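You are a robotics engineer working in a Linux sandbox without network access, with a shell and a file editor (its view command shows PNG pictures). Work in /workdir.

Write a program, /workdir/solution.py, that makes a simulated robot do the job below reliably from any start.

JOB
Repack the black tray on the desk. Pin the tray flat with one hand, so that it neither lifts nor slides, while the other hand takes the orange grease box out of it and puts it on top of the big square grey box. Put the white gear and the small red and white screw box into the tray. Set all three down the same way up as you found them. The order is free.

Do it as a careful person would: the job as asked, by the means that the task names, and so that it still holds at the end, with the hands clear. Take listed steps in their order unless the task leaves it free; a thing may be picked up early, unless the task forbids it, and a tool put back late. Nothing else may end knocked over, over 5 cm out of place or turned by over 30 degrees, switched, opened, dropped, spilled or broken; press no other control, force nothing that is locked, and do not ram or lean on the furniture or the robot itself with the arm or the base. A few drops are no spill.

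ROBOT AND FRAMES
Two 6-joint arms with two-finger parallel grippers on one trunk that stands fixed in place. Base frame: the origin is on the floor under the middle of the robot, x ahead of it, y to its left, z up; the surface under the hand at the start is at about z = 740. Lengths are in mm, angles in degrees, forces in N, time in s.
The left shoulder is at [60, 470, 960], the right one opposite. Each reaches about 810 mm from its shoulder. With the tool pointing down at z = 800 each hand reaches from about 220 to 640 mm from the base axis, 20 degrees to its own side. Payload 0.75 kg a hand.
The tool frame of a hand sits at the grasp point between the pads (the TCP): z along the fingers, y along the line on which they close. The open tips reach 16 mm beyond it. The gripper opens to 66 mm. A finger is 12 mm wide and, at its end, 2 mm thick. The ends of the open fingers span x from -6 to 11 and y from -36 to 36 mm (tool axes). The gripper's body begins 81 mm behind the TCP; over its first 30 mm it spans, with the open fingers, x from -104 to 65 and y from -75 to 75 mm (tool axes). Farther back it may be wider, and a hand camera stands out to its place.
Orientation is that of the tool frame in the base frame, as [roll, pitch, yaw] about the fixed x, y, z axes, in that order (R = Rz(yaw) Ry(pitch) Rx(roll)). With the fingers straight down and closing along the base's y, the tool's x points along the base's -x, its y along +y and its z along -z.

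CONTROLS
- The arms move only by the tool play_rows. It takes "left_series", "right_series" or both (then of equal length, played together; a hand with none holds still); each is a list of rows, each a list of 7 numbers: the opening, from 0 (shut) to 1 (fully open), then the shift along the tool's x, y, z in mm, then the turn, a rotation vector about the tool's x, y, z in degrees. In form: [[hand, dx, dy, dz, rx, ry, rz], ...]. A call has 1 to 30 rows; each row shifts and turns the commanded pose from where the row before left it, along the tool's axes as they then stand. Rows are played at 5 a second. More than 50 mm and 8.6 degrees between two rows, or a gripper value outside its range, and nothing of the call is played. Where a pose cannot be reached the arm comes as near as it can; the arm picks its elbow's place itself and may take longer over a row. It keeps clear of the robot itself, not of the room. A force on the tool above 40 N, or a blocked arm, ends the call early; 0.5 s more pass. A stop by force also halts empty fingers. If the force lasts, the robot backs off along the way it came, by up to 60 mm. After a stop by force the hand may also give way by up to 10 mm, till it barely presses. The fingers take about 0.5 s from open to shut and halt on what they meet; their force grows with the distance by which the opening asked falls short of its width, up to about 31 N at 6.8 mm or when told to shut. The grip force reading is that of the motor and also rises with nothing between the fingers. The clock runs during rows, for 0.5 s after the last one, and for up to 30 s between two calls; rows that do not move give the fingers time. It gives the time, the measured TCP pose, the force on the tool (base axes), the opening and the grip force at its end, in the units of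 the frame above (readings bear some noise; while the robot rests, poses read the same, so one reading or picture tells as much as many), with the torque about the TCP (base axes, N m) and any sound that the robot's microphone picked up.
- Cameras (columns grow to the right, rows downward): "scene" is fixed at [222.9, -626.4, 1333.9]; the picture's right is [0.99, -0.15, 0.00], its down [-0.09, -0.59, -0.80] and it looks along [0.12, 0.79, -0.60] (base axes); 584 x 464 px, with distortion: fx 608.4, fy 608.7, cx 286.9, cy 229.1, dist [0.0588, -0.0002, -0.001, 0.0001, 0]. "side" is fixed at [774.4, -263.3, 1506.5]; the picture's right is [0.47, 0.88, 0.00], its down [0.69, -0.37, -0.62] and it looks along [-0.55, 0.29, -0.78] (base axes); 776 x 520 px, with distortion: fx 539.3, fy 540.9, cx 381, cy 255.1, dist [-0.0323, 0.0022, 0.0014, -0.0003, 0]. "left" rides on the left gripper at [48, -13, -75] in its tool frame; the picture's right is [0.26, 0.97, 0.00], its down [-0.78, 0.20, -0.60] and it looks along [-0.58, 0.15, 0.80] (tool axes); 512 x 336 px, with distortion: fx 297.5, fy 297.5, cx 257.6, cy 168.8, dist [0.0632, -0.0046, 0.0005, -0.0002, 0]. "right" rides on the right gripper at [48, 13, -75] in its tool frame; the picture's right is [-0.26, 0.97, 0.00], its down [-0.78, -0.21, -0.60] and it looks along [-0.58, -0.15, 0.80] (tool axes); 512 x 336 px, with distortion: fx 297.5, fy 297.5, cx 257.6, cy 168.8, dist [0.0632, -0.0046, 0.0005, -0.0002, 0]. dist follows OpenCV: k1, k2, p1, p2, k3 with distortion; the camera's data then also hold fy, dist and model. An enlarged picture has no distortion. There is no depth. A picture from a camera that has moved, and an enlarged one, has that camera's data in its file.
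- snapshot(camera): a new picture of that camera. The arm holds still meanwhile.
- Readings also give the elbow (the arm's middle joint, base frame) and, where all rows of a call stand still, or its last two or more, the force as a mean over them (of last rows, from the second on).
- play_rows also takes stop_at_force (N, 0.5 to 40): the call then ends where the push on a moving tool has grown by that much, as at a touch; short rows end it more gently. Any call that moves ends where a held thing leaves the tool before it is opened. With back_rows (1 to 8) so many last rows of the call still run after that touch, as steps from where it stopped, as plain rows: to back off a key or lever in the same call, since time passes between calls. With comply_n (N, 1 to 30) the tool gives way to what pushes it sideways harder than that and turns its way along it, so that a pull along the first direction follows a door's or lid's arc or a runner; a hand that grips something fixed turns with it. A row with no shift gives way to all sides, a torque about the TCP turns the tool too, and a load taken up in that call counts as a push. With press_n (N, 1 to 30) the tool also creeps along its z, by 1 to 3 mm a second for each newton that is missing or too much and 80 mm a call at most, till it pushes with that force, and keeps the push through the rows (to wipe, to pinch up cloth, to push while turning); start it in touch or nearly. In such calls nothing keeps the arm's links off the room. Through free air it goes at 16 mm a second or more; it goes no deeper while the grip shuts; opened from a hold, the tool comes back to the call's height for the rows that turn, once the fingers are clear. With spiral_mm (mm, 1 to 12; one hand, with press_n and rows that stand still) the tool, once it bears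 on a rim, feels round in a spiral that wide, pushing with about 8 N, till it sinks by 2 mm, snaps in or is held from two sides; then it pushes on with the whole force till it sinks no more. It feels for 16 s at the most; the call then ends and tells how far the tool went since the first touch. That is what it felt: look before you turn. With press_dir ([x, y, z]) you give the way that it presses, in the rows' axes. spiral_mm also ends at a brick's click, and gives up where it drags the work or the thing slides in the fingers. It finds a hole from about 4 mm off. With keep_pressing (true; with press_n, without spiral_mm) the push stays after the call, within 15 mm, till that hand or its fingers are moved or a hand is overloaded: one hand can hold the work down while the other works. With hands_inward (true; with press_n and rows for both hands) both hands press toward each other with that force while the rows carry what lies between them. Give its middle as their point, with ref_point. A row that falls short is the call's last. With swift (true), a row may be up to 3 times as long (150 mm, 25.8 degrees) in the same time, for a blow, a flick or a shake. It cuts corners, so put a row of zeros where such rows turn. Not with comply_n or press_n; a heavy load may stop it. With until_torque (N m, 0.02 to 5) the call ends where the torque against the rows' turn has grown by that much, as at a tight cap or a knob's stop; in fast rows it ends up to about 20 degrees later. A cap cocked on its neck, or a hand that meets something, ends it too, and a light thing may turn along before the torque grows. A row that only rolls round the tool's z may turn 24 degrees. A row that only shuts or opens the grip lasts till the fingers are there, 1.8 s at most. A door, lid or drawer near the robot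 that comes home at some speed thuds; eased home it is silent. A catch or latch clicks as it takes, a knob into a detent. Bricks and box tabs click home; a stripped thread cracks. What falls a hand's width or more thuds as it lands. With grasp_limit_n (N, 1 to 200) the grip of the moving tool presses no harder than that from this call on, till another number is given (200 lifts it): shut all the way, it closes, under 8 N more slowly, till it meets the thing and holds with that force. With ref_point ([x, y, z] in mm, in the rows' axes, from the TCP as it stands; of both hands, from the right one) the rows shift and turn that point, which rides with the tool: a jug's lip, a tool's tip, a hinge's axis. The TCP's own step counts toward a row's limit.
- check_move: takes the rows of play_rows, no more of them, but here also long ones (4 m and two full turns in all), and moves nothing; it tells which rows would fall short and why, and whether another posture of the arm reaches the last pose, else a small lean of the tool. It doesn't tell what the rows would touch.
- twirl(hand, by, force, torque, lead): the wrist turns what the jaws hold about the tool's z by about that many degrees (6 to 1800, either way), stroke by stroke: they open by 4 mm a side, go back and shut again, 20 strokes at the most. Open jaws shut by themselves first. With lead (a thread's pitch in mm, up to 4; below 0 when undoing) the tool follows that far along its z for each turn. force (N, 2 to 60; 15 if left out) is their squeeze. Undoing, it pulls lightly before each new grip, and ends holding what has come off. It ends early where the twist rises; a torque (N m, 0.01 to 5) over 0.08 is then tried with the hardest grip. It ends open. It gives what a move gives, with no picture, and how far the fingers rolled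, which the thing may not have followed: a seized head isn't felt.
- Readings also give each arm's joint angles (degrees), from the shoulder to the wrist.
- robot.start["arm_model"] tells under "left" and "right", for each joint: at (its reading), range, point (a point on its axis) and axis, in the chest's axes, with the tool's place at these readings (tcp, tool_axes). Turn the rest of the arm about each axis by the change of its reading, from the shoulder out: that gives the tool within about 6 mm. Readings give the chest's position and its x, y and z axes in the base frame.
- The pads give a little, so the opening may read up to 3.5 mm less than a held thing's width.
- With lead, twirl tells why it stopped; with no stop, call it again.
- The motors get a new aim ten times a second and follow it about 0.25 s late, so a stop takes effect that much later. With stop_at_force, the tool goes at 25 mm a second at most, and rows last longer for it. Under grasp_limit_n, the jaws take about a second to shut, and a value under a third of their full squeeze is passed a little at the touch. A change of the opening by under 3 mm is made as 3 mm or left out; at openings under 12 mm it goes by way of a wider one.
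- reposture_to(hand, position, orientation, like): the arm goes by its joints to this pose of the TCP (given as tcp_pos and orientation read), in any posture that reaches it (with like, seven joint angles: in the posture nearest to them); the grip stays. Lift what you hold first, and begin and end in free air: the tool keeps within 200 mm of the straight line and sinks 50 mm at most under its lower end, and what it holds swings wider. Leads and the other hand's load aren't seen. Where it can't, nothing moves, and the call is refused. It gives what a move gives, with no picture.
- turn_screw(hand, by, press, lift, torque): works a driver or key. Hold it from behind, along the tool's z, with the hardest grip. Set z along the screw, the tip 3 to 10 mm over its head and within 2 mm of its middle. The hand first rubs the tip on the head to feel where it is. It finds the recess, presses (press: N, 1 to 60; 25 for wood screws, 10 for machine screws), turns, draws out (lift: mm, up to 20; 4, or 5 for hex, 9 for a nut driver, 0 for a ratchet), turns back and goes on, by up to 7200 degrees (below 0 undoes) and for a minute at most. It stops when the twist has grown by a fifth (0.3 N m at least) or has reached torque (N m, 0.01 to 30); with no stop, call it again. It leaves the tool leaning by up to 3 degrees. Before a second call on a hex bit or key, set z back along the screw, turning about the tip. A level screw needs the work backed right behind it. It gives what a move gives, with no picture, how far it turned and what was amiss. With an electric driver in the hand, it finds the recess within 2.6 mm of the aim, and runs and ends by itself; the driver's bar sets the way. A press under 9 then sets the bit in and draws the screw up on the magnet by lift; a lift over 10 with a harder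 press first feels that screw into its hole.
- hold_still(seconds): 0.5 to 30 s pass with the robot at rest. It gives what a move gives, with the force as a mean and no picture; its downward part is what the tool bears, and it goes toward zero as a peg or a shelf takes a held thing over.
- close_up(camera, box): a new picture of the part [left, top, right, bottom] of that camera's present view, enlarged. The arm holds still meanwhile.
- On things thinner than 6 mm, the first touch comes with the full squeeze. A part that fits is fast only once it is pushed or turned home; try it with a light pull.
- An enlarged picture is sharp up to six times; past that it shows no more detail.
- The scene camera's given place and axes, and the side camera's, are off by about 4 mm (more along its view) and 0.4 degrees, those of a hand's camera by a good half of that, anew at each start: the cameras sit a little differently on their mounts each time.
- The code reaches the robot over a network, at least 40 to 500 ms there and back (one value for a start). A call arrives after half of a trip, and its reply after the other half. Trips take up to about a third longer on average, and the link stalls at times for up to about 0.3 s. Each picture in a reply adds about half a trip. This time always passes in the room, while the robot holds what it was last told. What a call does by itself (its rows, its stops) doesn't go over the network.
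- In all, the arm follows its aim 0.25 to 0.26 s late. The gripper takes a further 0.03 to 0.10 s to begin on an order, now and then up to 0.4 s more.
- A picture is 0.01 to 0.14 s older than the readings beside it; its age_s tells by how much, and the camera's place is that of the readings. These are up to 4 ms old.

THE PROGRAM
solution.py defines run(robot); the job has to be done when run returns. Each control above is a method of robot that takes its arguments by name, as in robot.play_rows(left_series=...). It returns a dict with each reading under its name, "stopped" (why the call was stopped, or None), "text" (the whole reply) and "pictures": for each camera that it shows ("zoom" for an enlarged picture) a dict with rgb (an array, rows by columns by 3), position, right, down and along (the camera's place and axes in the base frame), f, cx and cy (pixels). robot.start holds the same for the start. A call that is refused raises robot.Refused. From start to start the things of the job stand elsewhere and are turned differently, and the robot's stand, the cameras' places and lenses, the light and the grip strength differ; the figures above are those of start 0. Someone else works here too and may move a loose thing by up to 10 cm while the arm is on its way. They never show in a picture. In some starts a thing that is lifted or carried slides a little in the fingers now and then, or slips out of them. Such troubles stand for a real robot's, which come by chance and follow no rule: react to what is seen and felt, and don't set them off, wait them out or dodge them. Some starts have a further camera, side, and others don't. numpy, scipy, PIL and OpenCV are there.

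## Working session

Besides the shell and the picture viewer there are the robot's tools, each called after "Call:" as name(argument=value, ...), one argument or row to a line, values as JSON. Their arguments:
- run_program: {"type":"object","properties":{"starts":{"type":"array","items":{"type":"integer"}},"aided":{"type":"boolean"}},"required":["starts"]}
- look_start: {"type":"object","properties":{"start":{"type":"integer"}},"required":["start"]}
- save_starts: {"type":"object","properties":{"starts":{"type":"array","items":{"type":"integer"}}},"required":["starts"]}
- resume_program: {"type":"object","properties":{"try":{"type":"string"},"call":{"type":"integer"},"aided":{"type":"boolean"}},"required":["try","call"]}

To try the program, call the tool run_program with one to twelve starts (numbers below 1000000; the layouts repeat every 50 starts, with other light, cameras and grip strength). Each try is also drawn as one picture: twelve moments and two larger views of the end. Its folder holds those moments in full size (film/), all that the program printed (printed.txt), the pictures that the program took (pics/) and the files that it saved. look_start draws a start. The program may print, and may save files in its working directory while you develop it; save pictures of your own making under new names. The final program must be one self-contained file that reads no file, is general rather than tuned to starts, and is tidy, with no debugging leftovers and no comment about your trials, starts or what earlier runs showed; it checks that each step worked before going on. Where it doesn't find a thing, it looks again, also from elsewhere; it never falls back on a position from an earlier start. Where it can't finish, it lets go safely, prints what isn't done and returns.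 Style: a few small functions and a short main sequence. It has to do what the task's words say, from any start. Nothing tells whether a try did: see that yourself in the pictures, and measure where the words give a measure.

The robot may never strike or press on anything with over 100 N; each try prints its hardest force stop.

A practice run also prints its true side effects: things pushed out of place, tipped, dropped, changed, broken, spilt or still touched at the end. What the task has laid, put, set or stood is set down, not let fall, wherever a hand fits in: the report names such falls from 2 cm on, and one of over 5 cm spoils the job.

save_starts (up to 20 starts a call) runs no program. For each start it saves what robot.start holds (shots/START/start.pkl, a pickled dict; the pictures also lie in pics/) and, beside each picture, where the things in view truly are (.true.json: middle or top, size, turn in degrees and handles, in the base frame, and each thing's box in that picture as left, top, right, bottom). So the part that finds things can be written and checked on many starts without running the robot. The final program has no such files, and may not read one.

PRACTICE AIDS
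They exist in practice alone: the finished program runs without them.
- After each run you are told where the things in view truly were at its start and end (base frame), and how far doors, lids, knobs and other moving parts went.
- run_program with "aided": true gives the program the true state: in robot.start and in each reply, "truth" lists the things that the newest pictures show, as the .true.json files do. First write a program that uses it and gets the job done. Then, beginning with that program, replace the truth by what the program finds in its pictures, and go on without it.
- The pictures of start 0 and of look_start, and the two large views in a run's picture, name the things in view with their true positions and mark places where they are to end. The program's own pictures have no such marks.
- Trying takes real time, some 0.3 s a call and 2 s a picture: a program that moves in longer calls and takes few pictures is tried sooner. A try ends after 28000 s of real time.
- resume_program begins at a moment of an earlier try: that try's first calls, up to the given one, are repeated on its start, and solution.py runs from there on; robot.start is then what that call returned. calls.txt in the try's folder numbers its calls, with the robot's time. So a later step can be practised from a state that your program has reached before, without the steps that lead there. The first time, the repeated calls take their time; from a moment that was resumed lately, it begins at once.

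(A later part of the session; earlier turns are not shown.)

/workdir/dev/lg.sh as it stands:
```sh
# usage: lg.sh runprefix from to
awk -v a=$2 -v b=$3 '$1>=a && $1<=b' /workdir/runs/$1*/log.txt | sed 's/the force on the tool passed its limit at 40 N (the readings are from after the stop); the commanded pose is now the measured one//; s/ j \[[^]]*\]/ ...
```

Call:
run_program(
  starts=[206,208,210,214,216,221,224,226,230,243,245,246],
  aided=true,
)

```text
start 206: the program ran to its end; ended at 228 s after 125 calls; force stops 0; side effects: none; picture: runs/023_start206/film.png
truly, at the start (base frame, mm): tool tray middle [490.0, 117.0, 756.0], turned -90.0 degrees; grease box middle [480.0, 55.0, 761.0], turned -90.0 degrees; hotend box middle [297.0, 99.0, 760.0], turned -84.0 degrees; printed gear middle [381.0, -133.0, 753.0], turned -110.0 degrees; tool tray top [490.0, 117.0, 744.0], turned -90.0 degrees; screw box middle [273.0, -15.0, 755.0], turned -4.0 degrees; printer door middle [425.0, 410.0, 1046.0], turned to 0.0 degrees (shut 0.0, open 115.0); printer stop button middle [423.0, 405.0, 821.0], slid to -0.0 (shut 0.0, open 3.0); bodkin middle [450.0, -14.0, 747.0], turned 5.0 degrees; printer start button middle [423.0, 445.0, 821.0], slid to -0.0 (shut 0.0, open 3.0); decanter middle [685.0, 76.0, 999.0], turned -75.0 degrees; build plate middle [594.0, 425.0, 916.0], turned -90.0 degrees; desk vise crank middle [610.0, -324.0, 933.0], turned to 0.0 degrees (shut 0.0, open 360.0); whisky glass middle [649.0, 46.0, 799.0], turned -90.0 degrees; ruler middle [530.0, -55.0, 745.0], turned -86.0 degrees; whisky stand middle [685.0, 76.0, 822.0], turned -90.0 degrees
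truly, at the end (base frame, mm): tool tray middle [492.0, 115.0, 756.0], turned -91.0 degrees; grease box middle [297.0, 98.0, 797.0], turned -129.0 degrees; hotend box middle [298.0, 97.0, 760.0], turned -84.0 degrees; printed gear middle [483.0, 71.0, 754.0], turned -94.0 degrees; tool tray top [492.0, 115.0, 744.0], turned -91.0 degrees; screw box middle [481.0, 152.0, 756.0], turned -90.0 degrees; printer door middle [425.0, 410.0, 1046.0], turned to 0.0 degrees (shut 0.0, open 115.0); printer stop button middle [423.0, 405.0, 821.0], slid to -0.0 (shut 0.0, open 3.0); printer start button middle [423.0, 445.0, 821.0], slid to -0.0 (shut 0.0, open 3.0); printer model dial middle [413.0, 510.0, 818.0], turned to -60.0 degrees (shut -60.0, open 60.0); printer power switch middle [419.0, 575.0, 819.0], turned to -18.0 degrees (shut -18.0, open 18.0); build plate middle [594.0, 425.0, 916.0], turned -90.0 degrees; printer heated bed middle [627.0, 425.0, 908.0], slid to -0.0 (shut 0.0, open 252.0); plush cat middle [387.0, -561.0, 853.0], turned -90.0 degrees
truly, parts that move: printer door turns from 0 (shut) to 115 (open) degrees: 0 at the start, 0 to 0 on the way, 0 at the end; printer stop button slides from 0 (shut) to 3 (open) mm: -0 at the start, -0 to -0 on the way, -0 at the end; printer start button slides from 0 (shut) to 3 (open) mm: -0 at the start, -0 to -0 on the way, -0 at the end; desk vise crank turns from 0 (shut) to 360 (open) degrees: 0 at the start, 0 to 0 on the way, 0 at the end; printer model dial turns from -60 (shut) to 60 (open) degrees: -60 at the start, -60 to -60 on the way, -60 at the end; desk vise cam lever turns from 0 (shut) to 70 (open) degrees: -0 at the start, -0 to -0 on the way, -0 at the end; printer power switch turns from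 -18 (shut) to 18 (open) degrees: -18 at the start, -18 to -18 on the way, -18 at the end; printer heated bed slides from 0 (shut) to 252 (open) mm: -0 at the start, -0 to -0 on the way, -0 at the end

start 208: the program ran to its end; ended at 207 s after 120 calls; force stops 0; side effects: none; picture: runs/023_start208/film.png
truly, at the start (base frame, mm): tool tray middle [490.0, 117.0, 756.0], turned -90.0 degrees; grease box middle [480.0, 55.0, 761.0], turned -90.0 degrees; hotend box middle [280.0, 255.0, 760.0], turned -31.0 degrees; printed gear middle [252.0, -115.0, 753.0], turned 41.0 degrees; tool tray top [490.0, 117.0, 744.0], turned -90.0 degrees; screw box middle [253.0, -26.0, 755.0], turned -112.0 degrees; printer door middle [425.0, 410.0, 1046.0], turned to 0.0 degrees (shut 0.0, open 115.0); bodkin middle [450.0, -14.0, 747.0], turned 5.0 degrees; printer stop button middle [423.0, 405.0, 821.0], slid to -0.0 (shut 0.0, open 3.0); printer start button middle [423.0, 445.0, 821.0], slid to -0.0 (shut 0.0, open 3.0); ruler middle [530.0, -55.0, 745.0], turned -86.0 degrees; build plate middle [594.0, 425.0, 916.0], turned -90.0 degrees; decanter middle [685.0, 76.0, 999.0], turned -75.0 degrees; printer heated bed middle [627.0, 425.0, 908.0], slid to -0.0 (shut 0.0, open 252.0); decanter stopper middle [685.0, 78.0, 1104.0], turned -75.0 degrees; whisky stand middle [685.0, 76.0, 822.0], turned -90.0 degrees
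truly, at the end (base frame, mm): tool tray middle [491.0, 117.0, 756.0], turned -90.0 degrees; grease box middle [284.0, 252.0, 797.0], turned -76.0 degrees; hotend box middle [281.0, 255.0, 760.0], turned -31.0 degrees; printed gear middle [485.0, 70.0, 754.0], turned 86.0 degrees; tool tray top [491.0, 117.0, 744.0], turned -90.0 degrees; screw box middle [483.0, 155.0, 756.0], turned 16.0 degrees; printer door middle [425.0, 410.0, 1046.0], turned to 0.0 degrees (shut 0.0, open 115.0); plush cat middle [387.0, -561.0, 853.0], turned -90.0 degrees
truly, parts that move: printer door turns from 0 (shut) to 115 (open) degrees: 0 at the start, 0 to 0 on the way, 0 at the end; printer stop button slides from 0 (shut) to 3 (open) mm: -0 at the start, -0 to -0 on the way, -0 at the end; printer start button slides from 0 (shut) to 3 (open) mm: -0 at the start, -0 to -0 on the way, -0 at the end; printer heated bed slides from 0 (shut) to 252 (open) mm: -0 at the start, -0 to -0 on the way, -0 at the end; desk vise crank turns from 0 (shut) to 360 (open) degrees: 0 at the start, 0 to 0 on the way, 0 at the end; salt lamp button slides from 0 (shut) to 3 (open) mm: -0 at the start, -0 to -0 on the way, -0 at the end; printer model dial turns from -60 (shut) to 60 (open) degrees: -60 at the start, -60 to -60 on the way, -60 at the end; printer power switch turns from -18 (shut) to 18 (open) degrees: -18 at the start, -18 to -18 on the way, -18 at the end

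start 210: the program ran to its end; ended at 258 s after 129 calls; force stops 0; side effects: none; picture: runs/023_start210/film.png
truly, at the start (base frame, mm): tool tray middle [490.0, 117.0, 756.0], turned -90.0 degrees; grease box middle [480.0, 55.0, 761.0], turned -90.0 degrees; hotend box middle [314.0, 279.0, 760.0], turned -60.0 degrees; printed gear middle [359.0, -88.0, 753.0], turned -149.0 degrees; tool tray top [490.0, 117.0, 744.0], turned -90.0 degrees; screw box middle [266.0, -40.0, 755.0], turned -1.0 degrees; bodkin middle [450.0, -14.0, 747.0], turned 5.0 degrees; ruler middle [530.0, -55.0, 745.0], turned -86.0 degrees; printer door middle [425.0, 410.0, 1046.0], turned to 0.0 degrees (shut 0.0, open 115.0); printer stop button middle [424.0, 405.0, 821.0], slid to -0.0 (shut 0.0, open 3.0); whisky glass middle [649.0, 46.0, 799.0], turned -90.0 degrees; decanter middle [685.0, 76.0, 999.0], turned -75.0 degrees; printer start button middle [424.0, 445.0, 821.0], slid to -0.0 (shut 0.0, open 3.0); whisky stand middle [685.0, 76.0, 822.0], turned -90.0 degrees; desk vise middle [617.0, -365.0, 845.0], turned 10.0 degrees; decanter stopper middle [685.0, 78.0, 1104.0], turned -75.0 degrees
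truly, at the end (base frame, mm): tool tray middle [491.0, 115.0, 756.0], turned -90.0 degrees; grease box middle [311.0, 279.0, 797.0], turned -15.0 degrees; hotend box middle [314.0, 279.0, 760.0], turned -60.0 degrees; printed gear middle [527.0, 70.0, 754.0], turned -139.0 degrees; tool tray top [491.0, 115.0, 744.0], turned -90.0 degrees; screw box middle [485.0, 140.0, 756.0], turned 30.0 degrees; printer door middle [425.0, 410.0, 1046.0], turned to 0.0 degrees (shut 0.0, open 115.0); printer stop button middle [424.0, 405.0, 821.0], slid to -0.0 (shut 0.0, open 3.0); printer start button middle [424.0, 445.0, 821.0], slid to -0.0 (shut 0.0, open 3.0); printer model dial middle [413.0, 510.0, 818.0], turned to -60.0 degrees (shut -60.0, open 60.0); printer power switch middle [419.0, 575.0, 819.0], turned to -18.0 degrees (shut -18.0, open 18.0); build plate middle [594.0, 425.0, 916.0], turned -90.0 degrees; printer heated bed middle [627.0, 425.0, 908.0], slid to -0.0 (shut 0.0, open 252.0); plush cat middle [387.0, -561.0, 853.0], turned -90.0 degrees
truly, parts that move: printer door turns from 0 (shut) to 115 (open) degrees: 0 at the start, 0 to 0 on the way, 0 at the end; printer stop button slides from 0 (shut) to 3 (open) mm: -0 at the start, -0 to -0 on the way, -0 at the end; printer start button slides from 0 (shut) to 3 (open) mm: -0 at the start, -0 to -0 on the way, -0 at the end; printer model dial turns from -60 (shut) to 60 (open) degrees: -60 at the start, -60 to -60 on the way, -60 at the end; printer power switch turns from -18 (shut) to 18 (open) degrees: -18 at the start, -18 to -18 on the way, -18 at the end; printer heated bed slides from 0 (shut) to 252 (open) mm: -0 at the start, -0 to -0 on the way, -0 at the end; salt lamp button slides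 from 0 (shut) to 3 (open) mm: -0 at the start, -0 to -0 on the way, -0 at the end; desk vise crank turns from 0 (shut) to 360 (open) degrees: 0 at the start, 0 to 0 on the way, 0 at the end
the screw box is not under the left hand

start 214: the program ran to its end; ended at 300 s after 150 calls; force stops 0; side effects: none; picture: runs/023_start214/film.png
truly, at the start (base frame, mm): tool tray middle [490.0, 117.0, 756.0], turned -90.0 degrees; grease box middle [480.0, 55.0, 761.0], turned -90.0 degrees; hotend box middle [294.0, 112.0, 760.0], turned 86.0 degrees; printed gear middle [243.0, -145.0, 753.0], turned -4.0 degrees; tool tray top [490.0, 117.0, 744.0], turned -90.0 degrees; screw box middle [324.0, -48.0, 755.0], turned 53.0 degrees; printer door middle [425.0, 410.0, 1046.0], turned to 0.0 degrees (shut 0.0, open 115.0); bodkin middle [450.0, -14.0, 747.0], turned 5.0 degrees; desk vise crank middle [610.0, -324.0, 933.0], turned to 0.0 degrees (shut 0.0, open 360.0); ruler middle [530.0, -55.0, 745.0], turned -86.0 degrees; printer stop button middle [424.0, 405.0, 821.0], slid to -0.0 (shut 0.0, open 3.0); decanter stopper middle [685.0, 78.0, 1104.0], turned -75.0 degrees; decanter middle [685.0, 76.0, 999.0], turned -75.0 degrees; desk vise cam lever middle [626.0, -357.0, 904.0], turned to -0.0 degrees (shut 0.0, open 70.0); printer start button middle [424.0, 445.0, 821.0], slid to -0.0 (shut 0.0, open 3.0); build plate middle [594.0, 425.0, 916.0], turned -90.0 degrees
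truly, at the end (base frame, mm): tool tray middle [496.0, 116.0, 756.0], turned -90.0 degrees; grease box middle [299.0, 109.0, 797.0], turned -94.0 degrees; hotend box middle [294.0, 112.0, 760.0], turned 86.0 degrees; printed gear middle [485.0, 72.0, 754.0], turned -4.0 degrees; tool tray top [496.0, 116.0, 744.0], turned -90.0 degrees; screw box middle [488.0, 152.0, 756.0], turned -150.0 degrees; printer door middle [425.0, 410.0, 1046.0], turned to 0.0 degrees (shut 0.0, open 115.0); printer stop button middle [424.0, 405.0, 821.0], slid to -0.0 (shut 0.0, open 3.0); printer start button middle [424.0, 445.0, 821.0], slid to -0.0 (shut 0.0, open 3.0); printer model dial middle [413.0, 510.0, 818.0], turned to -60.0 degrees (shut -60.0, open 60.0); printer power switch middle [419.0, 575.0, 819.0], turned to -18.0 degrees (shut -18.0, open 18.0); build plate middle [594.0, 425.0, 916.0], turned -90.0 degrees; printer heated bed middle [627.0, 425.0, 908.0], slid to -0.0 (shut 0.0, open 252.0); plush cat middle [387.0, -561.0, 853.0], turned -90.0 degrees
truly, parts that move: printer door turns from 0 (shut) to 115 (open) degrees: 0 at the start, 0 to 0 on the way, 0 at the end; desk vise crank turns from 0 (shut) to 360 (open) degrees: 0 at the start, 0 to 0 on the way, 0 at the end; printer stop button slides from 0 (shut) to 3 (open) mm: -0 at the start, -0 to -0 on the way, -0 at the end; desk vise cam lever turns from 0 (shut) to 70 (open) degrees: -0 at the start, -0 to -0 on the way, -0 at the end; printer start button slides from 0 (shut) to 3 (open) mm: -0 at the start, -0 to -0 on the way, -0 at the end; printer model dial turns from -60 (shut) to 60 (open) degrees: -60 at the start, -60 to -60 on the way, -60 at the end; printer power switch turns from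 -18 (shut) to 18 (open) degrees: -18 at the start, -18 to -18 on the way, -18 at the end; printer heated bed slides from 0 (shut) to 252 (open) mm: -0 at the start, -0 to -0 on the way, -0 at the end
the grease box is not under the left hand

start 216: the program ran to its end; ended at 304 s after 130 calls; force stops 0; side effects: none; picture: runs/023_start216/film.png
truly, at the start (base frame, mm): tool tray middle [490.0, 117.0, 756.0], turned -90.0 degrees; grease box middle [480.0, 55.0, 761.0], turned -90.0 degrees; hotend box middle [296.0, 116.0, 760.0], turned -22.0 degrees; printed gear middle [276.0, -122.0, 753.0], turned 156.0 degrees; tool tray top [490.0, 117.0, 744.0], turned -90.0 degrees; screw box middle [334.0, -39.0, 755.0], turned 27.0 degrees; printer door middle [425.0, 410.0, 1046.0], turned to 0.0 degrees (shut 0.0, open 115.0); bodkin middle [450.0, -14.0, 747.0], turned 5.0 degrees; printer stop button middle [423.0, 405.0, 821.0], slid to -0.0 (shut 0.0, open 3.0); printer start button middle [423.0, 445.0, 821.0], slid to -0.0 (shut 0.0, open 3.0); ruler middle [530.0, -55.0, 745.0], turned -86.0 degrees; feeder fourth feed button middle [508.0, 290.0, 1331.0], slid to -0.0 (shut 0.0, open 3.0); build plate middle [594.0, 425.0, 916.0], turned -90.0 degrees; desk vise crank middle [610.0, -324.0, 933.0], turned to 0.0 degrees (shut 0.0, open 360.0); filament tube middle [600.0, 218.0, 1297.0]; feeder third feed button middle [508.0, 330.0, 1331.0], slid to -0.0 (shut 0.0, open 3.0)
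truly, at the end (base frame, mm): tool tray middle [490.0, 119.0, 756.0], turned -90.0 degrees; grease box middle [300.0, 116.0, 797.0], turned -67.0 degrees; hotend box middle [296.0, 116.0, 760.0], turned -22.0 degrees; printed gear middle [529.0, 65.0, 754.0], turned -138.0 degrees; tool tray top [490.0, 119.0, 744.0], turned -90.0 degrees; screw box middle [482.0, 138.0, 756.0], turned 31.0 degrees; printer door middle [425.0, 410.0, 1046.0], turned to 0.0 degrees (shut 0.0, open 115.0); printer stop button middle [423.0, 405.0, 821.0], slid to -0.0 (shut 0.0, open 3.0); printer start button middle [423.0, 445.0, 821.0], slid to -0.0 (shut 0.0, open 3.0); printer model dial middle [413.0, 510.0, 818.0], turned to -60.0 degrees (shut -60.0, open 60.0); printer power switch middle [419.0, 575.0, 819.0], turned to -18.0 degrees (shut -18.0, open 18.0); build plate middle [594.0, 425.0, 916.0], turned -90.0 degrees; feeder fourth feed button middle [508.0, 290.0, 1331.0], slid to -0.0 (shut 0.0, open 3.0); feeder third feed button middle [508.0, 330.0, 1331.0], slid to -0.0 (shut 0.0, open 3.0); feeder second feed button middle [508.0, 370.0, 1331.0], slid to -0.0 (shut 0.0, open 3.0); printer heated bed middle [627.0, 425.0, 908.0], slid to -0.0 (shut 0.0, open 252.0)
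truly, parts that move: printer door turns from 0 (shut) to 115 (open) degrees: 0 at the start, 0 to 0 on the way, 0 at the end; printer stop button slides from 0 (shut) to 3 (open) mm: -0 at the start, -0 to -0 on the way, -0 at the end; printer start button slides from 0 (shut) to 3 (open) mm: -0 at the start, -0 to -0 on the way, -0 at the end; feeder fourth feed button slides from 0 (shut) to 3 (open) mm: -0 at the start, -0 to -0 on the way, -0 at the end; desk vise crank turns from 0 (shut) to 360 (open) degrees: 0 at the start, 0 to 0 on the way, 0 at the end; feeder third feed button slides from 0 (shut) to 3 (open) mm: -0 at the start, -0 to -0 on the way, -0 at the end; printer model dial turns from -60 (shut) to 60 (open) degrees: -60 at the start, -60 to -60 on the way, -60 at the end; desk vise cam lever turns from 0 (shut) to 70 (open) degrees: -0 at the start, -0 to -0 on the way, -0 at the end
the grease box is not under the left hand

start 221: the program ran to its end; ended at 164 s after 92 calls; force stops 0; side effects: none; picture: runs/023_start221/film.png
truly, at the start (base frame, mm): tool tray middle [490.0, 167.0, 756.0], turned -90.0 degrees; grease box middle [480.0, 105.0, 761.0], turned -90.0 degrees; hotend box middle [295.0, 304.0, 760.0], turned -163.0 degrees; printed gear middle [355.0, -101.0, 753.0], turned -140.0 degrees; tool tray top [490.0, 167.0, 744.0], turned -90.0 degrees; screw box middle [280.0, 21.0, 755.0], turned 14.0 degrees; bodkin middle [450.0, 36.0, 747.0], turned 5.0 degrees; printer door middle [425.0, 460.0, 1046.0], turned to 0.0 degrees (shut 0.0, open 115.0); ruler middle [530.0, -5.0, 745.0], turned -86.0 degrees; build plate middle [594.0, 475.0, 916.0], turned -90.0 degrees; printer heated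 bed middle [627.0, 475.0, 908.0], slid to -0.0 (shut 0.0, open 252.0); decanter middle [685.0, 126.0, 999.0], turned -75.0 degrees; whisky glass middle [649.0, 96.0, 799.0], turned -90.0 degrees; desk vise crank middle [610.0, -274.0, 933.0], turned to 0.0 degrees (shut 0.0, open 360.0); whisky stand middle [685.0, 126.0, 822.0], turned -90.0 degrees; decanter stopper middle [685.0, 128.0, 1104.0], turned -75.0 degrees
truly, at the end (base frame, mm): tool tray middle [490.0, 165.0, 756.0], turned -90.0 degrees; grease box middle [294.0, 301.0, 797.0], turned -29.0 degrees; hotend box middle [296.0, 304.0, 760.0], turned -163.0 degrees; printed gear middle [512.0, 119.0, 754.0], turned -123.0 degrees; tool tray top [490.0, 165.0, 744.0], turned -90.0 degrees; screw box middle [477.0, 204.0, 756.0], turned -90.0 degrees; printer door middle [425.0, 460.0, 1046.0], turned to 0.0 degrees (shut 0.0, open 115.0); plush cat middle [387.0, -511.0, 853.0], turned -90.0 degrees; build plate middle [594.0, 475.0, 916.0], turned -90.0 degrees; bodkin middle [450.0, 36.0, 747.0], turned 5.0 degrees; printer heated bed middle [627.0, 475.0, 908.0], slid to -0.0 (shut 0.0, open 252.0)
truly, parts that move: printer door turns from 0 (shut) to 115 (open) degrees: 0 at the start, 0 to 0 on the way, 0 at the end; printer heated bed slides from 0 (shut) to 252 (open) mm: -0 at the start, -0 to -0 on the way, -0 at the end; desk vise crank turns from 0 (shut) to 360 (open) degrees: 0 at the start, 0 to 0 on the way, 0 at the end; printer stop button slides from 0 (shut) to 3 (open) mm: -0 at the start, -0 to -0 on the way, -0 at the end; salt lamp button slides from 0 (shut) to 3 (open) mm: -0 at the start, -0 to -0 on the way, -0 at the end; printer start button slides from 0 (shut)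 to 3 (open) mm: -0 at the start, -0 to -0 on the way, -0 at the end; printer model dial turns from -60 (shut) to 60 (open) degrees: -60 at the start, -60 to -60 on the way, -60 at the end; printer power switch turns from -18 (shut) to 18 (open) degrees: -18 at the start, -18 to -18 on the way, -18 at the end

start 224: the program ran to its end; ended at 284 s after 128 calls; force stops 0; side effects: none; picture: runs/023_start224/film.png
truly, at the start (base frame, mm): tool tray middle [490.0, 167.0, 756.0], turned -90.0 degrees; grease box middle [480.0, 105.0, 761.0], turned -90.0 degrees; hotend box middle [312.0, 161.0, 760.0], turned -73.0 degrees; printed gear middle [359.0, -106.0, 753.0], turned -142.0 degrees; tool tray top [490.0, 167.0, 744.0], turned -90.0 degrees; screw box middle [287.0, -4.0, 755.0], turned 178.0 degrees; printer door middle [425.0, 460.0, 1046.0], turned to 0.0 degrees (shut 0.0, open 115.0); bodkin middle [450.0, 36.0, 747.0], turned 5.0 degrees; ruler middle [530.0, -5.0, 745.0], turned -86.0 degrees; printer stop button middle [423.0, 455.0, 821.0], slid to -0.0 (shut 0.0, open 3.0); desk vise crank middle [610.0, -274.0, 933.0], turned to 0.0 degrees (shut 0.0, open 360.0); decanter middle [685.0, 126.0, 999.0], turned -75.0 degrees; printer start button middle [423.0, 495.0, 821.0], slid to -0.0 (shut 0.0, open 3.0); build plate middle [594.0, 475.0, 916.0], turned -90.0 degrees; desk vise cam lever middle [626.0, -306.0, 904.0], turned to -0.0 degrees (shut 0.0, open 70.0); printer heated bed middle [627.0, 475.0, 908.0], slid to -0.0 (shut 0.0, open 252.0)
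truly, at the end (base frame, mm): tool tray middle [490.0, 166.0, 756.0], turned -90.0 degrees; grease box middle [313.0, 159.0, 797.0], turned -163.0 degrees; hotend box middle [313.0, 160.0, 760.0], turned -73.0 degrees; printed gear middle [527.0, 118.0, 754.0], turned -109.0 degrees; tool tray top [490.0, 166.0, 744.0], turned -90.0 degrees; screw box middle [485.0, 201.0, 756.0], turned -90.0 degrees; printer door middle [425.0, 460.0, 1046.0], turned to 0.0 degrees (shut 0.0, open 115.0); plush cat middle [387.0, -511.0, 853.0], turned -90.0 degrees; bodkin middle [450.0, 36.0, 747.0], turned 5.0 degrees; printer heated bed middle [627.0, 475.0, 908.0], slid to -0.0 (shut 0.0, open 252.0)
truly, parts that move: printer door turns from 0 (shut) to 115 (open) degrees: 0 at the start, 0 to 0 on the way, 0 at the end; printer stop button slides from 0 (shut) to 3 (open) mm: -0 at the start, -0 to -0 on the way, -0 at the end; desk vise crank turns from 0 (shut) to 360 (open) degrees: 0 at the start, 0 to 0 on the way, 0 at the end; printer start button slides from 0 (shut) to 3 (open) mm: -0 at the start, -0 to -0 on the way, -0 at the end; desk vise cam lever turns from 0 (shut) to 70 (open) degrees: -0 at the start, -0 to -0 on the way, -0 at the end; printer heated bed slides from 0 (shut) to 252 (open) mm: -0 at the start, -0 to -0 on the way, -0 at the end; printer model dial turns from -60 (shut) to 60 (open) degrees: -60 at the start, -60 to -60 on the way, -60 at the end; salt lamp button slides from 0 (shut) to 3 (open) mm: -0 at the start, -0 to -0 on the way, -0 at the end
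the screw box is not under the left hand
stopped in row 8 (left hand): the held thing left the tool; the commanded pose is now the measured one

start 226: the program ran to its end; ended at 245 s after 128 calls; force stops 0; side effects: none; picture: runs/023_start226/film.png
truly, at the start (base frame, mm): tool tray middle [490.0, 117.0, 756.0], turned -90.0 degrees; grease box middle [480.0, 55.0, 761.0], turned -90.0 degrees; hotend box middle [281.0, 255.0, 760.0], turned 28.0 degrees; printed gear middle [259.0, -141.0, 753.0], turned -44.0 degrees; tool tray top [490.0, 117.0, 744.0], turned -90.0 degrees; screw box middle [276.0, -31.0, 755.0], turned -99.0 degrees; printer door middle [425.0, 410.0, 1046.0], turned to 0.0 degrees (shut 0.0, open 115.0); printer stop button middle [423.0, 405.0, 821.0], slid to -0.0 (shut 0.0, open 3.0); bodkin middle [450.0, -14.0, 747.0], turned 5.0 degrees; ruler middle [530.0, -55.0, 745.0], turned -86.0 degrees; printer heated bed middle [627.0, 425.0, 908.0], slid to -0.0 (shut 0.0, open 252.0); decanter middle [685.0, 76.0, 999.0], turned -75.0 degrees; desk vise crank middle [610.0, -324.0, 933.0], turned to 0.0 degrees (shut 0.0, open 360.0); whisky glass middle [649.0, 46.0, 799.0], turned -90.0 degrees; decanter stopper middle [685.0, 78.0, 1104.0], turned -75.0 degrees; whisky stand middle [685.0, 76.0, 822.0], turned -90.0 degrees
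truly, at the end (base frame, mm): tool tray middle [488.0, 113.0, 756.0], turned -90.0 degrees; grease box middle [282.0, 271.0, 797.0], turned -16.0 degrees; hotend box middle [282.0, 255.0, 760.0], turned 28.0 degrees; printed gear middle [484.0, 71.0, 754.0], turned -34.0 degrees; tool tray top [488.0, 113.0, 744.0], turned -90.0 degrees; screw box middle [491.0, 154.0, 756.0], turned 31.0 degrees; printer door middle [425.0, 410.0, 1046.0], turned to 0.0 degrees (shut 0.0, open 115.0); printer model dial middle [413.0, 510.0, 818.0], turned to -60.0 degrees (shut -60.0, open 60.0); printer power switch middle [419.0, 575.0, 819.0], turned to -18.0 degrees (shut -18.0, open 18.0); printer heated bed middle [627.0, 425.0, 908.0], slid to -0.0 (shut 0.0, open 252.0); plush cat middle [387.0, -561.0, 853.0], turned -90.0 degrees
truly, parts that move: printer door turns from 0 (shut) to 115 (open) degrees: 0 at the start, 0 to 0 on the way, 0 at the end; printer stop button slides from 0 (shut) to 3 (open) mm: -0 at the start, -0 to -0 on the way, -0 at the end; printer heated bed slides from 0 (shut) to 252 (open) mm: -0 at the start, -0 to -0 on the way, -0 at the end; desk vise crank turns from 0 (shut) to 360 (open) degrees: 0 at the start, 0 to 0 on the way, 0 at the end; salt lamp button slides from 0 (shut) to 3 (open) mm: -0 at the start, -0 to -0 on the way, -0 at the end; printer model dial turns from -60 (shut) to 60 (open) degrees: -60 at the start, -60 to -60 on the way, -60 at the end; printer power switch turns from -18 (shut) to 18 (open) degrees: -18 at the start, -18 to -18 on the way, -18 at the end; desk vise cam lever turns from 0 (shut) to 70 (open) degrees: -0 at the start, -0 to -0 on the way, -0 at the end
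the screw box is not under the left hand

start 230: the program ran to its end; ended at 188 s after 109 calls; force stops 0; side effects: none; picture: runs/023_start230/film.png
truly, at the start (base frame, mm): tool tray middle [472.0, 125.0, 756.0], turned -93.0 degrees; grease box middle [459.0, 63.0, 761.0], turned -93.0 degrees; hotend box middle [289.0, 170.0, 760.0], turned 117.0 degrees; printed gear middle [340.0, -76.0, 753.0], turned -71.0 degrees; tool tray top [472.0, 125.0, 744.0], turned -93.0 degrees; screw box middle [249.0, -82.0, 755.0], turned 157.0 degrees; printer door middle [425.0, 410.0, 1046.0], turned to 0.0 degrees (shut 0.0, open 115.0); printer stop button middle [424.0, 405.0, 821.0], slid to -0.0 (shut 0.0, open 3.0); printer start button middle [424.0, 445.0, 821.0], slid to -0.0 (shut 0.0, open 3.0); bodkin middle [450.0, -14.0, 747.0], turned 5.0 degrees; decanter middle [685.0, 76.0, 999.0], turned -75.0 degrees; build plate middle [594.0, 425.0, 916.0], turned -90.0 degrees; desk vise crank middle [610.0, -324.0, 933.0], turned to 0.0 degrees (shut 0.0, open 360.0); printer heated bed middle [627.0, 425.0, 908.0], slid to -0.0 (shut 0.0, open 252.0); ruler middle [530.0, -55.0, 745.0], turned -86.0 degrees; printer model dial middle [413.0, 510.0, 818.0], turned to -60.0 degrees (shut -60.0, open 60.0)
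truly, at the end (base frame, mm): tool tray middle [472.0, 125.0, 756.0], turned -93.0 degrees; grease box middle [290.0, 167.0, 797.0], turned -108.0 degrees; hotend box middle [290.0, 169.0, 760.0], turned 117.0 degrees; printed gear middle [485.0, 77.0, 754.0], turned -37.0 degrees; tool tray top [472.0, 125.0, 744.0], turned -93.0 degrees; screw box middle [465.0, 150.0, 756.0], turned -138.0 degrees; printer door middle [425.0, 410.0, 1046.0], turned to 0.0 degrees (shut 0.0, open 115.0); printer stop button middle [424.0, 405.0, 821.0], slid to -0.0 (shut 0.0, open 3.0); printer start button middle [424.0, 445.0, 821.0], slid to -0.0 (shut 0.0, open 3.0); printer model dial middle [413.0, 510.0, 818.0], turned to -60.0 degrees (shut -60.0, open 60.0); printer power switch middle [419.0, 575.0, 819.0], turned to -18.0 degrees (shut -18.0, open 18.0); build plate middle [594.0, 425.0, 916.0], turned -90.0 degrees; printer heated bed middle [627.0, 425.0, 908.0], slid to -0.0 (shut 0.0, open 252.0); plush cat middle [387.0, -561.0, 853.0], turned -90.0 degrees
truly, parts that move: printer door turns from 0 (shut) to 115 (open) degrees: 0 at the start, 0 to 0 on the way, 0 at the end; printer stop button slides from 0 (shut) to 3 (open) mm: -0 at the start, -0 to -0 on the way, -0 at the end; printer start button slides from 0 (shut) to 3 (open) mm: -0 at the start, -0 to -0 on the way, -0 at the end; desk vise crank turns from 0 (shut) to 360 (open) degrees: 0 at the start, 0 to 0 on the way, 0 at the end; printer heated bed slides from 0 (shut) to 252 (open) mm: -0 at the start, -0 to -0 on the way, -0 at the end; printer model dial turns from -60 (shut) to 60 (open) degrees: -60 at the start, -60 to -60 on the way, -60 at the end; printer power switch turns from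 -18 (shut) to 18 (open) degrees: -18 at the start, -18 to -18 on the way, -18 at the end; desk vise cam lever turns from 0 (shut) to 70 (open) degrees: -0 at the start, -0 to -0 on the way, -0 at the end

start 243: the program ran to its end; ended at 327 s after 151 calls; force stops 0; side effects: none; picture: runs/023_start243/film.png
truly, at the start (base frame, mm): tool tray middle [490.0, 117.0, 756.0], turned -90.0 degrees; grease box middle [480.0, 55.0, 761.0], turned -90.0 degrees; hotend box middle [277.0, 192.0, 760.0], turned -30.0 degrees; printed gear middle [334.0, -78.0, 753.0], turned -173.0 degrees; tool tray top [490.0, 117.0, 744.0], turned -90.0 degrees; screw box middle [245.0, -104.0, 755.0], turned 113.0 degrees; printer door middle [425.0, 410.0, 1046.0], turned to -0.0 degrees (shut 0.0, open 115.0); printer stop button middle [424.0, 405.0, 821.0], slid to -0.0 (shut 0.0, open 3.0); bodkin middle [450.0, -14.0, 747.0], turned 5.0 degrees; desk vise crank middle [610.0, -324.0, 933.0], turned to 0.0 degrees (shut 0.0, open 360.0); ruler middle [530.0, -55.0, 745.0], turned -86.0 degrees; printer start button middle [424.0, 445.0, 821.0], slid to -0.0 (shut 0.0, open 3.0); build plate middle [594.0, 425.0, 916.0], turned -90.0 degrees; decanter middle [685.0, 76.0, 999.0], turned -75.0 degrees; printer model dial middle [413.0, 510.0, 818.0], turned to -60.0 degrees (shut -60.0, open 60.0); printer heated bed middle [627.0, 425.0, 908.0], slid to -0.0 (shut 0.0, open 252.0)
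truly, at the end (base frame, mm): tool tray middle [498.0, 114.0, 756.0], turned -89.0 degrees; grease box middle [281.0, 193.0, 797.0], turned -75.0 degrees; hotend box middle [279.0, 191.0, 760.0], turned -30.0 degrees; printed gear middle [510.0, 68.0, 754.0], turned -154.0 degrees; tool tray top [498.0, 114.0, 744.0], turned -89.0 degrees; screw box middle [491.0, 137.0, 756.0], turned -149.0 degrees; printer door middle [425.0, 410.0, 1046.0], turned to -0.0 degrees (shut 0.0, open 115.0); plush cat middle [387.0, -561.0, 853.0], turned -90.0 degrees
truly, parts that move: printer door turns from 0 (shut) to 115 (open) degrees: -0 at the start, -0 to -0 on the way, -0 at the end; printer stop button slides from 0 (shut) to 3 (open) mm: -0 at the start, -0 to -0 on the way, -0 at the end; desk vise crank turns from 0 (shut) to 360 (open) degrees: 0 at the start, 0 to 0 on the way, 0 at the end; printer start button slides from 0 (shut) to 3 (open) mm: -0 at the start, -0 to -0 on the way, -0 at the end; printer model dial turns from -60 (shut) to 60 (open) degrees: -60 at the start, -60 to -60 on the way, -60 at the end; printer heated bed slides from 0 (shut) to 252 (open) mm: -0 at the start, -0 to -0 on the way, -0 at the end; salt lamp button slides from 0 (shut) to 3 (open) mm: -0 at the start, -0 to -0 on the way, -0 at the end
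the grease box is not under the left hand

start 245: the program ran to its end; ended at 202 s after 101 calls; force stops 0; side effects: none; picture: runs/023_start245/film.png
truly, at the start (base frame, mm): tool tray middle [490.0, 117.0, 756.0], turned -90.0 degrees; grease box middle [480.0, 55.0, 761.0], turned -90.0 degrees; hotend box middle [272.0, 240.0, 760.0], turned -97.0 degrees; printed gear middle [330.0, -117.0, 753.0], turned -87.0 degrees; tool tray top [490.0, 117.0, 744.0], turned -90.0 degrees; screw box middle [333.0, -37.0, 755.0], turned 32.0 degrees; printer door middle [425.0, 410.0, 1046.0], turned to 0.0 degrees (shut 0.0, open 115.0); bodkin middle [450.0, -14.0, 747.0], turned 5.0 degrees; ruler middle [530.0, -55.0, 745.0], turned -86.0 degrees; printer stop button middle [423.0, 405.0, 821.0], slid to -0.0 (shut 0.0, open 3.0); desk vise crank middle [610.0, -324.0, 933.0], turned to 0.0 degrees (shut 0.0, open 360.0); printer start button middle [423.0, 445.0, 821.0], slid to -0.0 (shut 0.0, open 3.0); decanter middle [685.0, 76.0, 999.0], turned -75.0 degrees; whisky glass middle [649.0, 46.0, 799.0], turned -90.0 degrees; build plate middle [594.0, 425.0, 916.0], turned -90.0 degrees; printer model dial middle [413.0, 510.0, 818.0], turned to -60.0 degrees (shut -60.0, open 60.0)
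truly, at the end (base frame, mm): tool tray middle [488.0, 115.0, 756.0], turned -91.0 degrees; grease box middle [272.0, 236.0, 797.0], turned -52.0 degrees; hotend box middle [273.0, 239.0, 760.0], turned -97.0 degrees; printed gear middle [516.0, 69.0, 754.0], turned -94.0 degrees; tool tray top [488.0, 115.0, 744.0], turned -91.0 degrees; screw box middle [483.0, 153.0, 756.0], turned -91.0 degrees; printer door middle [425.0, 410.0, 1046.0], turned to 0.0 degrees (shut 0.0, open 115.0); printer stop button middle [423.0, 405.0, 821.0], slid to -0.0 (shut 0.0, open 3.0); printer start button middle [423.0, 445.0, 821.0], slid to -0.0 (shut 0.0, open 3.0); printer model dial middle [413.0, 510.0, 818.0], turned to -60.0 degrees (shut -60.0, open 60.0); printer power switch middle [419.0, 575.0, 819.0], turned to -18.0 degrees (shut -18.0, open 18.0); build plate middle [594.0, 425.0, 916.0], turned -90.0 degrees; printer heated bed middle [627.0, 425.0, 908.0], slid to -0.0 (shut 0.0, open 252.0); plush cat middle [387.0, -561.0, 853.0], turned -90.0 degrees
truly, parts that move: printer door turns from 0 (shut) to 115 (open) degrees: 0 at the start, 0 to 0 on the way, 0 at the end; printer stop button slides from 0 (shut) to 3 (open) mm: -0 at the start, -0 to -0 on the way, -0 at the end; desk vise crank turns from 0 (shut) to 360 (open) degrees: 0 at the start, 0 to 0 on the way, 0 at the end; printer start button slides from 0 (shut) to 3 (open) mm: -0 at the start, -0 to -0 on the way, -0 at the end; printer model dial turns from -60 (shut) to 60 (open) degrees: -60 at the start, -60 to -60 on the way, -60 at the end; printer power switch turns from -18 (shut) to 18 (open) degrees: -18 at the start, -18 to -18 on the way, -18 at the end; printer heated bed slides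 from 0 (shut) to 252 (open) mm: -0 at the start, -0 to -0 on the way, -0 at the end; salt lamp button slides from 0 (shut) to 3 (open) mm: -0 at the start, -0 to -0 on the way, -0 at the end

start 246: the program ran to its end; ended at 361 s after 204 calls; force stops 0; side effects: none; picture: runs/023_start246/film.png
truly, at the start (base frame, mm): tool tray middle [490.0, 117.0, 756.0], turned -90.0 degrees; grease box middle [480.0, 55.0, 761.0], turned -90.0 degrees; hotend box middle [267.0, 171.0, 760.0], turned 169.0 degrees; printed gear middle [380.0, -136.0, 753.0], turned -60.0 degrees; tool tray top [490.0, 117.0, 744.0], turned -90.0 degrees; screw box middle [247.0, -98.0, 755.0], turned 97.0 degrees; printer door middle [425.0, 410.0, 1046.0], turned to 0.0 degrees (shut 0.0, open 115.0); printer stop button middle [423.0, 405.0, 821.0], slid to -0.0 (shut 0.0, open 3.0); printer start button middle [423.0, 445.0, 821.0], slid to -0.0 (shut 0.0, open 3.0); bodkin middle [450.0, -14.0, 747.0], turned 5.0 degrees; build plate middle [594.0, 425.0, 916.0], turned -90.0 degrees; ruler middle [530.0, -55.0, 745.0], turned -86.0 degrees; printer model dial middle [413.0, 510.0, 818.0], turned to -60.0 degrees (shut -60.0, open 60.0); decanter middle [685.0, 76.0, 999.0], turned -75.0 degrees; printer heated bed middle [627.0, 425.0, 908.0], slid to -0.0 (shut 0.0, open 252.0); desk vise crank middle [610.0, -324.0, 933.0], turned to 0.0 degrees (shut 0.0, open 360.0)
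truly, at the end (base frame, mm): tool tray middle [488.0, 115.0, 756.0], turned -90.0 degrees; grease box middle [271.0, 174.0, 797.0], turned -53.0 degrees; hotend box middle [268.0, 171.0, 760.0], turned 169.0 degrees; printed gear middle [482.0, 67.0, 754.0], turned -55.0 degrees; tool tray top [488.0, 115.0, 744.0], turned -90.0 degrees; screw box middle [477.0, 147.0, 756.0], turned -151.0 degrees; printer door middle [425.0, 410.0, 1046.0], turned to 0.0 degrees (shut 0.0, open 115.0); printer stop button middle [423.0, 405.0, 821.0], slid to -0.0 (shut 0.0, open 3.0); printer start button middle [423.0, 445.0, 821.0], slid to -0.0 (shut 0.0, open 3.0); printer model dial middle [413.0, 510.0, 818.0], turned to -60.0 degrees (shut -60.0, open 60.0); printer power switch middle [419.0, 575.0, 819.0], turned to -18.0 degrees (shut -18.0, open 18.0); build plate middle [594.0, 425.0, 916.0], turned -90.0 degrees; printer heated bed middle [627.0, 425.0, 908.0], slid to -0.0 (shut 0.0, open 252.0); plush cat middle [387.0, -561.0, 853.0], turned -90.0 degrees
truly, parts that move: printer door turns from 0 (shut) to 115 (open) degrees: 0 at the start, 0 to 0 on the way, 0 at the end; printer stop button slides from 0 (shut) to 3 (open) mm: -0 at the start, -0 to -0 on the way, -0 at the end; printer start button slides from 0 (shut) to 3 (open) mm: -0 at the start, -0 to -0 on the way, -0 at the end; printer model dial turns from -60 (shut) to 60 (open) degrees: -60 at the start, -60 to -60 on the way, -60 at the end; printer heated bed slides from 0 (shut) to 252 (open) mm: -0 at the start, -0 to -0 on the way, -0 at the end; desk vise crank turns from 0 (shut) to 360 (open) degrees: 0 at the start, 0 to 0 on the way, 0 at the end; printer power switch turns from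 -18 (shut) to 18 (open) degrees: -18 at the start, -18 to -18 on the way, -18 at the end; salt lamp button slides from 0 (shut) to 3 (open) mm: -0 at the start, -0 to -0 on the way, -0 at the end
stopped in row 8 (right hand): the held thing left the tool; the commanded pose is now the measured one
stopped in row 10 (left hand): the held thing left the tool; the commanded pose is now the measured one
```

```bash
cd /workdir/dev; python summ.py 023 | cut -c1-200; for s in 214 243; do grep -E "TRAY|plan_pinned|PRINT" ../runs/023_start$s/log.txt | cut -c1-150; done; sh lg.sh 023_start226 24 40 170
```

```text
023_start206 ['125', '228'] h0/0 dz-4 p1/0 t1/-1 s1/-1 u1/-1 | NO 
023_start208 ['120', '207'] h0/0 dz2 p3/0 t2/0 s2/0 u0/0 | NO 
023_start210 ['129', '252'] h0/0 dz-0 p0/0 t1/0 s0/0 u1/0 | NO 7:le-tray 14:le-grey 18:le-scre 21:sc-scre 22:sc-scre 25:sc-gear 26:sc-gear 27:sc-tray 28:sc-tray 29:sc-tray 53:sc-gear 54:sc-gear 55:sc-
   51 PRINT the screw box is not under the left hand
023_start214 ['150', '292'] h0/0 dz-3 p1/0 h0/0 dz2 p0/0 t0/0 s0/0 u1/0 | NO 11:le-grea 13:sc-grey 14:sc-grey 16:sc-scre 17:sc-scre 19:sc-grea 20:sc-grea 22:sc-tray 23:sc-tray 24:sc-tray 55:sc-grey 56
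   20 PRINT the grease box is not under the left hand
023_start216 ['130', '304'] h0/0 dz-3 p1/0 h2/0 dz4 p3/0 t3/0 s3/0 u2/0 | NO 9:ri-tray 11:le-grea 14:sc-scre 15:sc-scre 17:sc-grea 18:sc-grea 20:sc-tray 21:sc-tray 22:sc-tray 25:si-grea 26:si-grea 27:
   19 PRINT the grease box is not under the left hand
023_start221 ['92', '164'] h0/0 dz2 p1/0 t1/0 s1/0 u1/0 | NO 
023_start224 ['128', '284'] h0/0 dz4 p0/0 t1/0 s1/0 u1/0 | NO 18:le-scre 21:sc-scre 22:sc-scre 33:sc-scre 34:sc-scre 54:sc-tray 55:sc-tray 56:sc-tray 57:si-tray 58:si-tray 59:si-tray 60:le-grey
   49 PRINT the screw box is not under the left hand
   67 STOPPED stopped in row 8 (left hand): the held thing left the tool
023_start226 ['128', '245'] h0/0 dz10 p0/0 t0/0 s0/0 u0/0 | NO 7:le-scre 14:le-grey 18:le-scre
   50 PRINT the screw box is not under the left hand
023_start230 ['109', '186'] h0/0 dz-1 p1/0 t1/0 s1/1 u1/1 | NO 1:sc-grey 2:sc-scre 7:si-scre 8:sc-scre 9:si-scre 13:le-scre 14:sc-scre 18:le-scre 19:sc-scre 30:le-grey 43:sc-grey 44:sc-grey
023_start243 ['151', '320'] h0/0 dz2 p1/0 h1/0 dz-3 p1/0 t2/1 s2/1 u2/1 | NO 11:le-grea 15:sc-grea 16:sc-grea 47:sc-scre 48:sc-scre 51:sc-gear 52:sc-gear 53:sc-tray 54:sc-tray 55:sc-tray
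   19 PRINT the grease box is not under the left hand
023_start245 ['101', '202'] h0/0 dz1 p0/0 t1/0 s1/0 u1/0 | NO 5:sc-tray 28:sc-scre 29:sc-scre 32:sc-gear 33:sc-gear 34:sc-tray 35:sc-tray 36:sc-tray 38:si-scre 39:si-scre 41:si-tray 42:si-tray 43:si-t
023_start246 ['204', '361'] h0/0 dz-2 p1/0 t2/0 s2/0 u2/0 | NO 1:sc-grey 2:sc-scre 6:si-grey 7:si-scre 8:sc-grey 9:sc-scre 10:si-grey 11:si-scre 15:le-scre 16:sc-scre 20:le-scre 21:sc-scre 37:sc-grey 
   72 STOPPED stopped in row 8 (right hand): the held thing left the tool
   119 STOPPED stopped in row 10 (left hand): the held thing left the tool
  8    22 plan_pinned 5.2 pin [411 31 784 -102 42 -31] grasp [488 58 779 -0 0 14] land [300 110 816 -49 0 14]
 14    39 TRAY hover [490.0, 117.0, 756.0] -90.0 [740.0, 772.0] None [411.3 31.7 794.8 -102.6 41.4 -31.2] [-8 -11 8] pic 14
 17    44 TRAY pinned [491.0, 118.0, 756.0] -90.0 [740.0, 772.0] 8 [410.9 30.2 781.3 -104.5 42.4 -34.6] [0 -1 14] pic 17
 20    50 PRINT the grease box is not under the left hand
 36    94 plan_pinned 1.3 pin [433 38 780 22 42 31] grasp [483 120 779 -176 -0 -7] land [293 115 815 -184 0 -7]
 41   106 TRAY hover [490.0, 117.0, 756.0] -90.0 [740.0, 772.0] None [433.7 38.7 790.3 21.4 41.7 30.7] [-9 -9 8] pic 41
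 44   111 TRAY pinned [490.0, 117.0, 756.0] -90.0 [740.0, 772.0] 8 [434.4 38.8 781.6 23.3 43.8 33.8] [-0 1 14] pic 44
 58   133 TRAY taken [490.0, 117.0, 756.0] -90.0 [740.0, 772.0] 8 [434.2 38.8 781.5 23.5 43.9 33.8] [-2 0 14] pic 58
 68   150 TRAY set [490.0, 117.0, 756.0] -90.0 [740.0, 772.0] 8 [434.6 38.5 781.5 23.7 43.9 34.0] [-2 0 14] pic 68
 72   153 TRAY unpinned [490.0, 116.0, 756.0] -90.0 [740.0, 772.0] None [449.7 55.1 825.8 23.6 43.6 34.0] [-1 0 -8] pic 72
  8    23 plan_pinned 4.3 pin [409 34 780 30 0 60] grasp [477 56 779 0 0 14] land [275 191 814 15 0 14]
 13    36 TRAY hover [490.0, 117.0, 756.0] -90.0 [740.0, 772.0] None [408.8 34.0 788.4 30.2 0.1 60.0] [-5 -11 8] pic 13
 16    42 TRAY pinned [491.0, 118.0, 756.0] -90.0 [740.0, 772.0] 8 [409.8 34.3 781.9 30.4 0.8 62.9] [-0 1 14] pic 16
 19    49 PRINT the grease box is not under the left hand
 34    85 plan_pinned 1.4 pin [429 40 779 -102 42 -31] grasp [490 143 780 -182 -0 -14] land [275 190 814 -165 0 -14]
 40   104 TRAY hover [491.0, 117.0, 756.0] -90.0 [740.0, 772.0] None [428.8 41.7 791.3 -102.1 41.3 -31.1] [-6 -10 8] pic 40
 43   110 TRAY pinned [491.0, 117.0, 756.0] -90.0 [740.0, 772.0] 8 [429.2 38.2 776.3 -103.8 42.8 -34.1] [-1 1 15] pic 43
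 57   135 TRAY taken [492.0, 117.0, 756.0] -89.0 [740.0, 772.0] 8 [429.7 37.7 776.0 -103.7 43.1 -33.9] [-1 1 15] pic 57
 68   157 TRAY set [492.0, 116.0, 756.0] -89.0 [740.0, 772.0] 8 [430.0 37.2 776.2 -103.7 43.1 -33.9] [-1 3 13] pic 68
 72   161 TRAY unpinned [491.0, 115.0, 756.0] -89.0 [740.0, 772.0] None [443.2 56.8 821.5 -103.8 43.0 -33.7] [0 -1 -9] pic 72
 24    54   move l [475 56 781 0 0 14] off [-0.3 1.2 -1.1 0.1 0.3 -0.5] F [-4 5 5] w 50.0 P e59
 25    56   move l [475 57 780 0 0 14] off [-0.1 0.0 -0.3 0.0 0.0 0.0] F [2 -2 5] w 50.0  e59
 26    57 grip l 0 -> 38.4 force 26.6
 27    60   move l [475 56 823 0 0 14] off [-0.3 -0.1 -2.9 -0.1 0.1 -0.2] F [0 0 -10] w 38.4  e58
 28    60 TRAY taken [490.0, 117.0, 756.0] -90.0 [740.0, 772.0] 8 [408.3 32.2 791.9 5.1 27.5 58.3] [-0 -0 13] pic 28
 30    68   move l [284 276 831 71 0 14] off [2.3 -1.2 5.5 -0.1 -1.1 -0.7] F [8 -12 -5] w 38.4  e127
 31    68 see#12 left grease box 0 OK (0.00 0 0.92 0 0.16) (0.00 1 0.82 1 0.16) (0.00 2 0.89 0 0.21) (0.00 3 0.25 0 0.25) at [289 282 797 -19][1 1] err [3.9 7.7 2.1 -1.1]
 31    68 see#13 left grey box 0 NO (0.00 0 0.57 1 0.29) (0.00 1 0.32 0 1.00) (0.00 2 0.58 1 0.28) 
 31    68 see#14 left grey box 130 NO  
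 32    70   move l [282 273 835 71 -2 13] off [-0.4 0.4 -0.4 -0.1 -0.1 0.2] F [7 -9 -6] w 38.4  e128
 33    72   move l [282 273 826 71 -2 13] off [-1.0 1.2 -1.6 0.1 0.5 0.3] F [-0 -2 6] w 38.4 P e128
 34    73   move l [282 273 815 71 -2 13] off [-0.7 -0.7 1.0 0.3 0.3 0.0] F [-0 -2 15] w 38.2 P e129
 35    74   move l [282 273 807 71 -2 13] off [0.3 -0.9 8.0 0.3 -0.2 -0.3] F [-6 3 35] w 38.4 P e129
 36    76   move l [283 272 815 72 -2 12] off [0.4 -0.2 0.1 -0.1 -0.1 -0.1] F [-1 -0 14] w 38.2  e129
 37    77 grip l 50 -> 50.4 force 0.1
 38    79   move l [282 273 862 72 -2 13] off [0.7 -2.2 3.7 0.1 -0.6 -0.6] F [-0 -0 -11] w 50.4  e126
 39    79 TRAY set [490.0, 117.0, 756.0] -90.0 [740.0, 772.0] 8 [408.9 32.2 791.6 5.1 27.5 58.5] [-2 -0 13] pic 39
 40    79 see#15 left grease box 40 OK (0.54 0 0.98 0 0.16) at [287 281 780 -17] err [4.8 9.6 0.0 -0.7]
 40    79 transfer grease box risk 4.3 done
```

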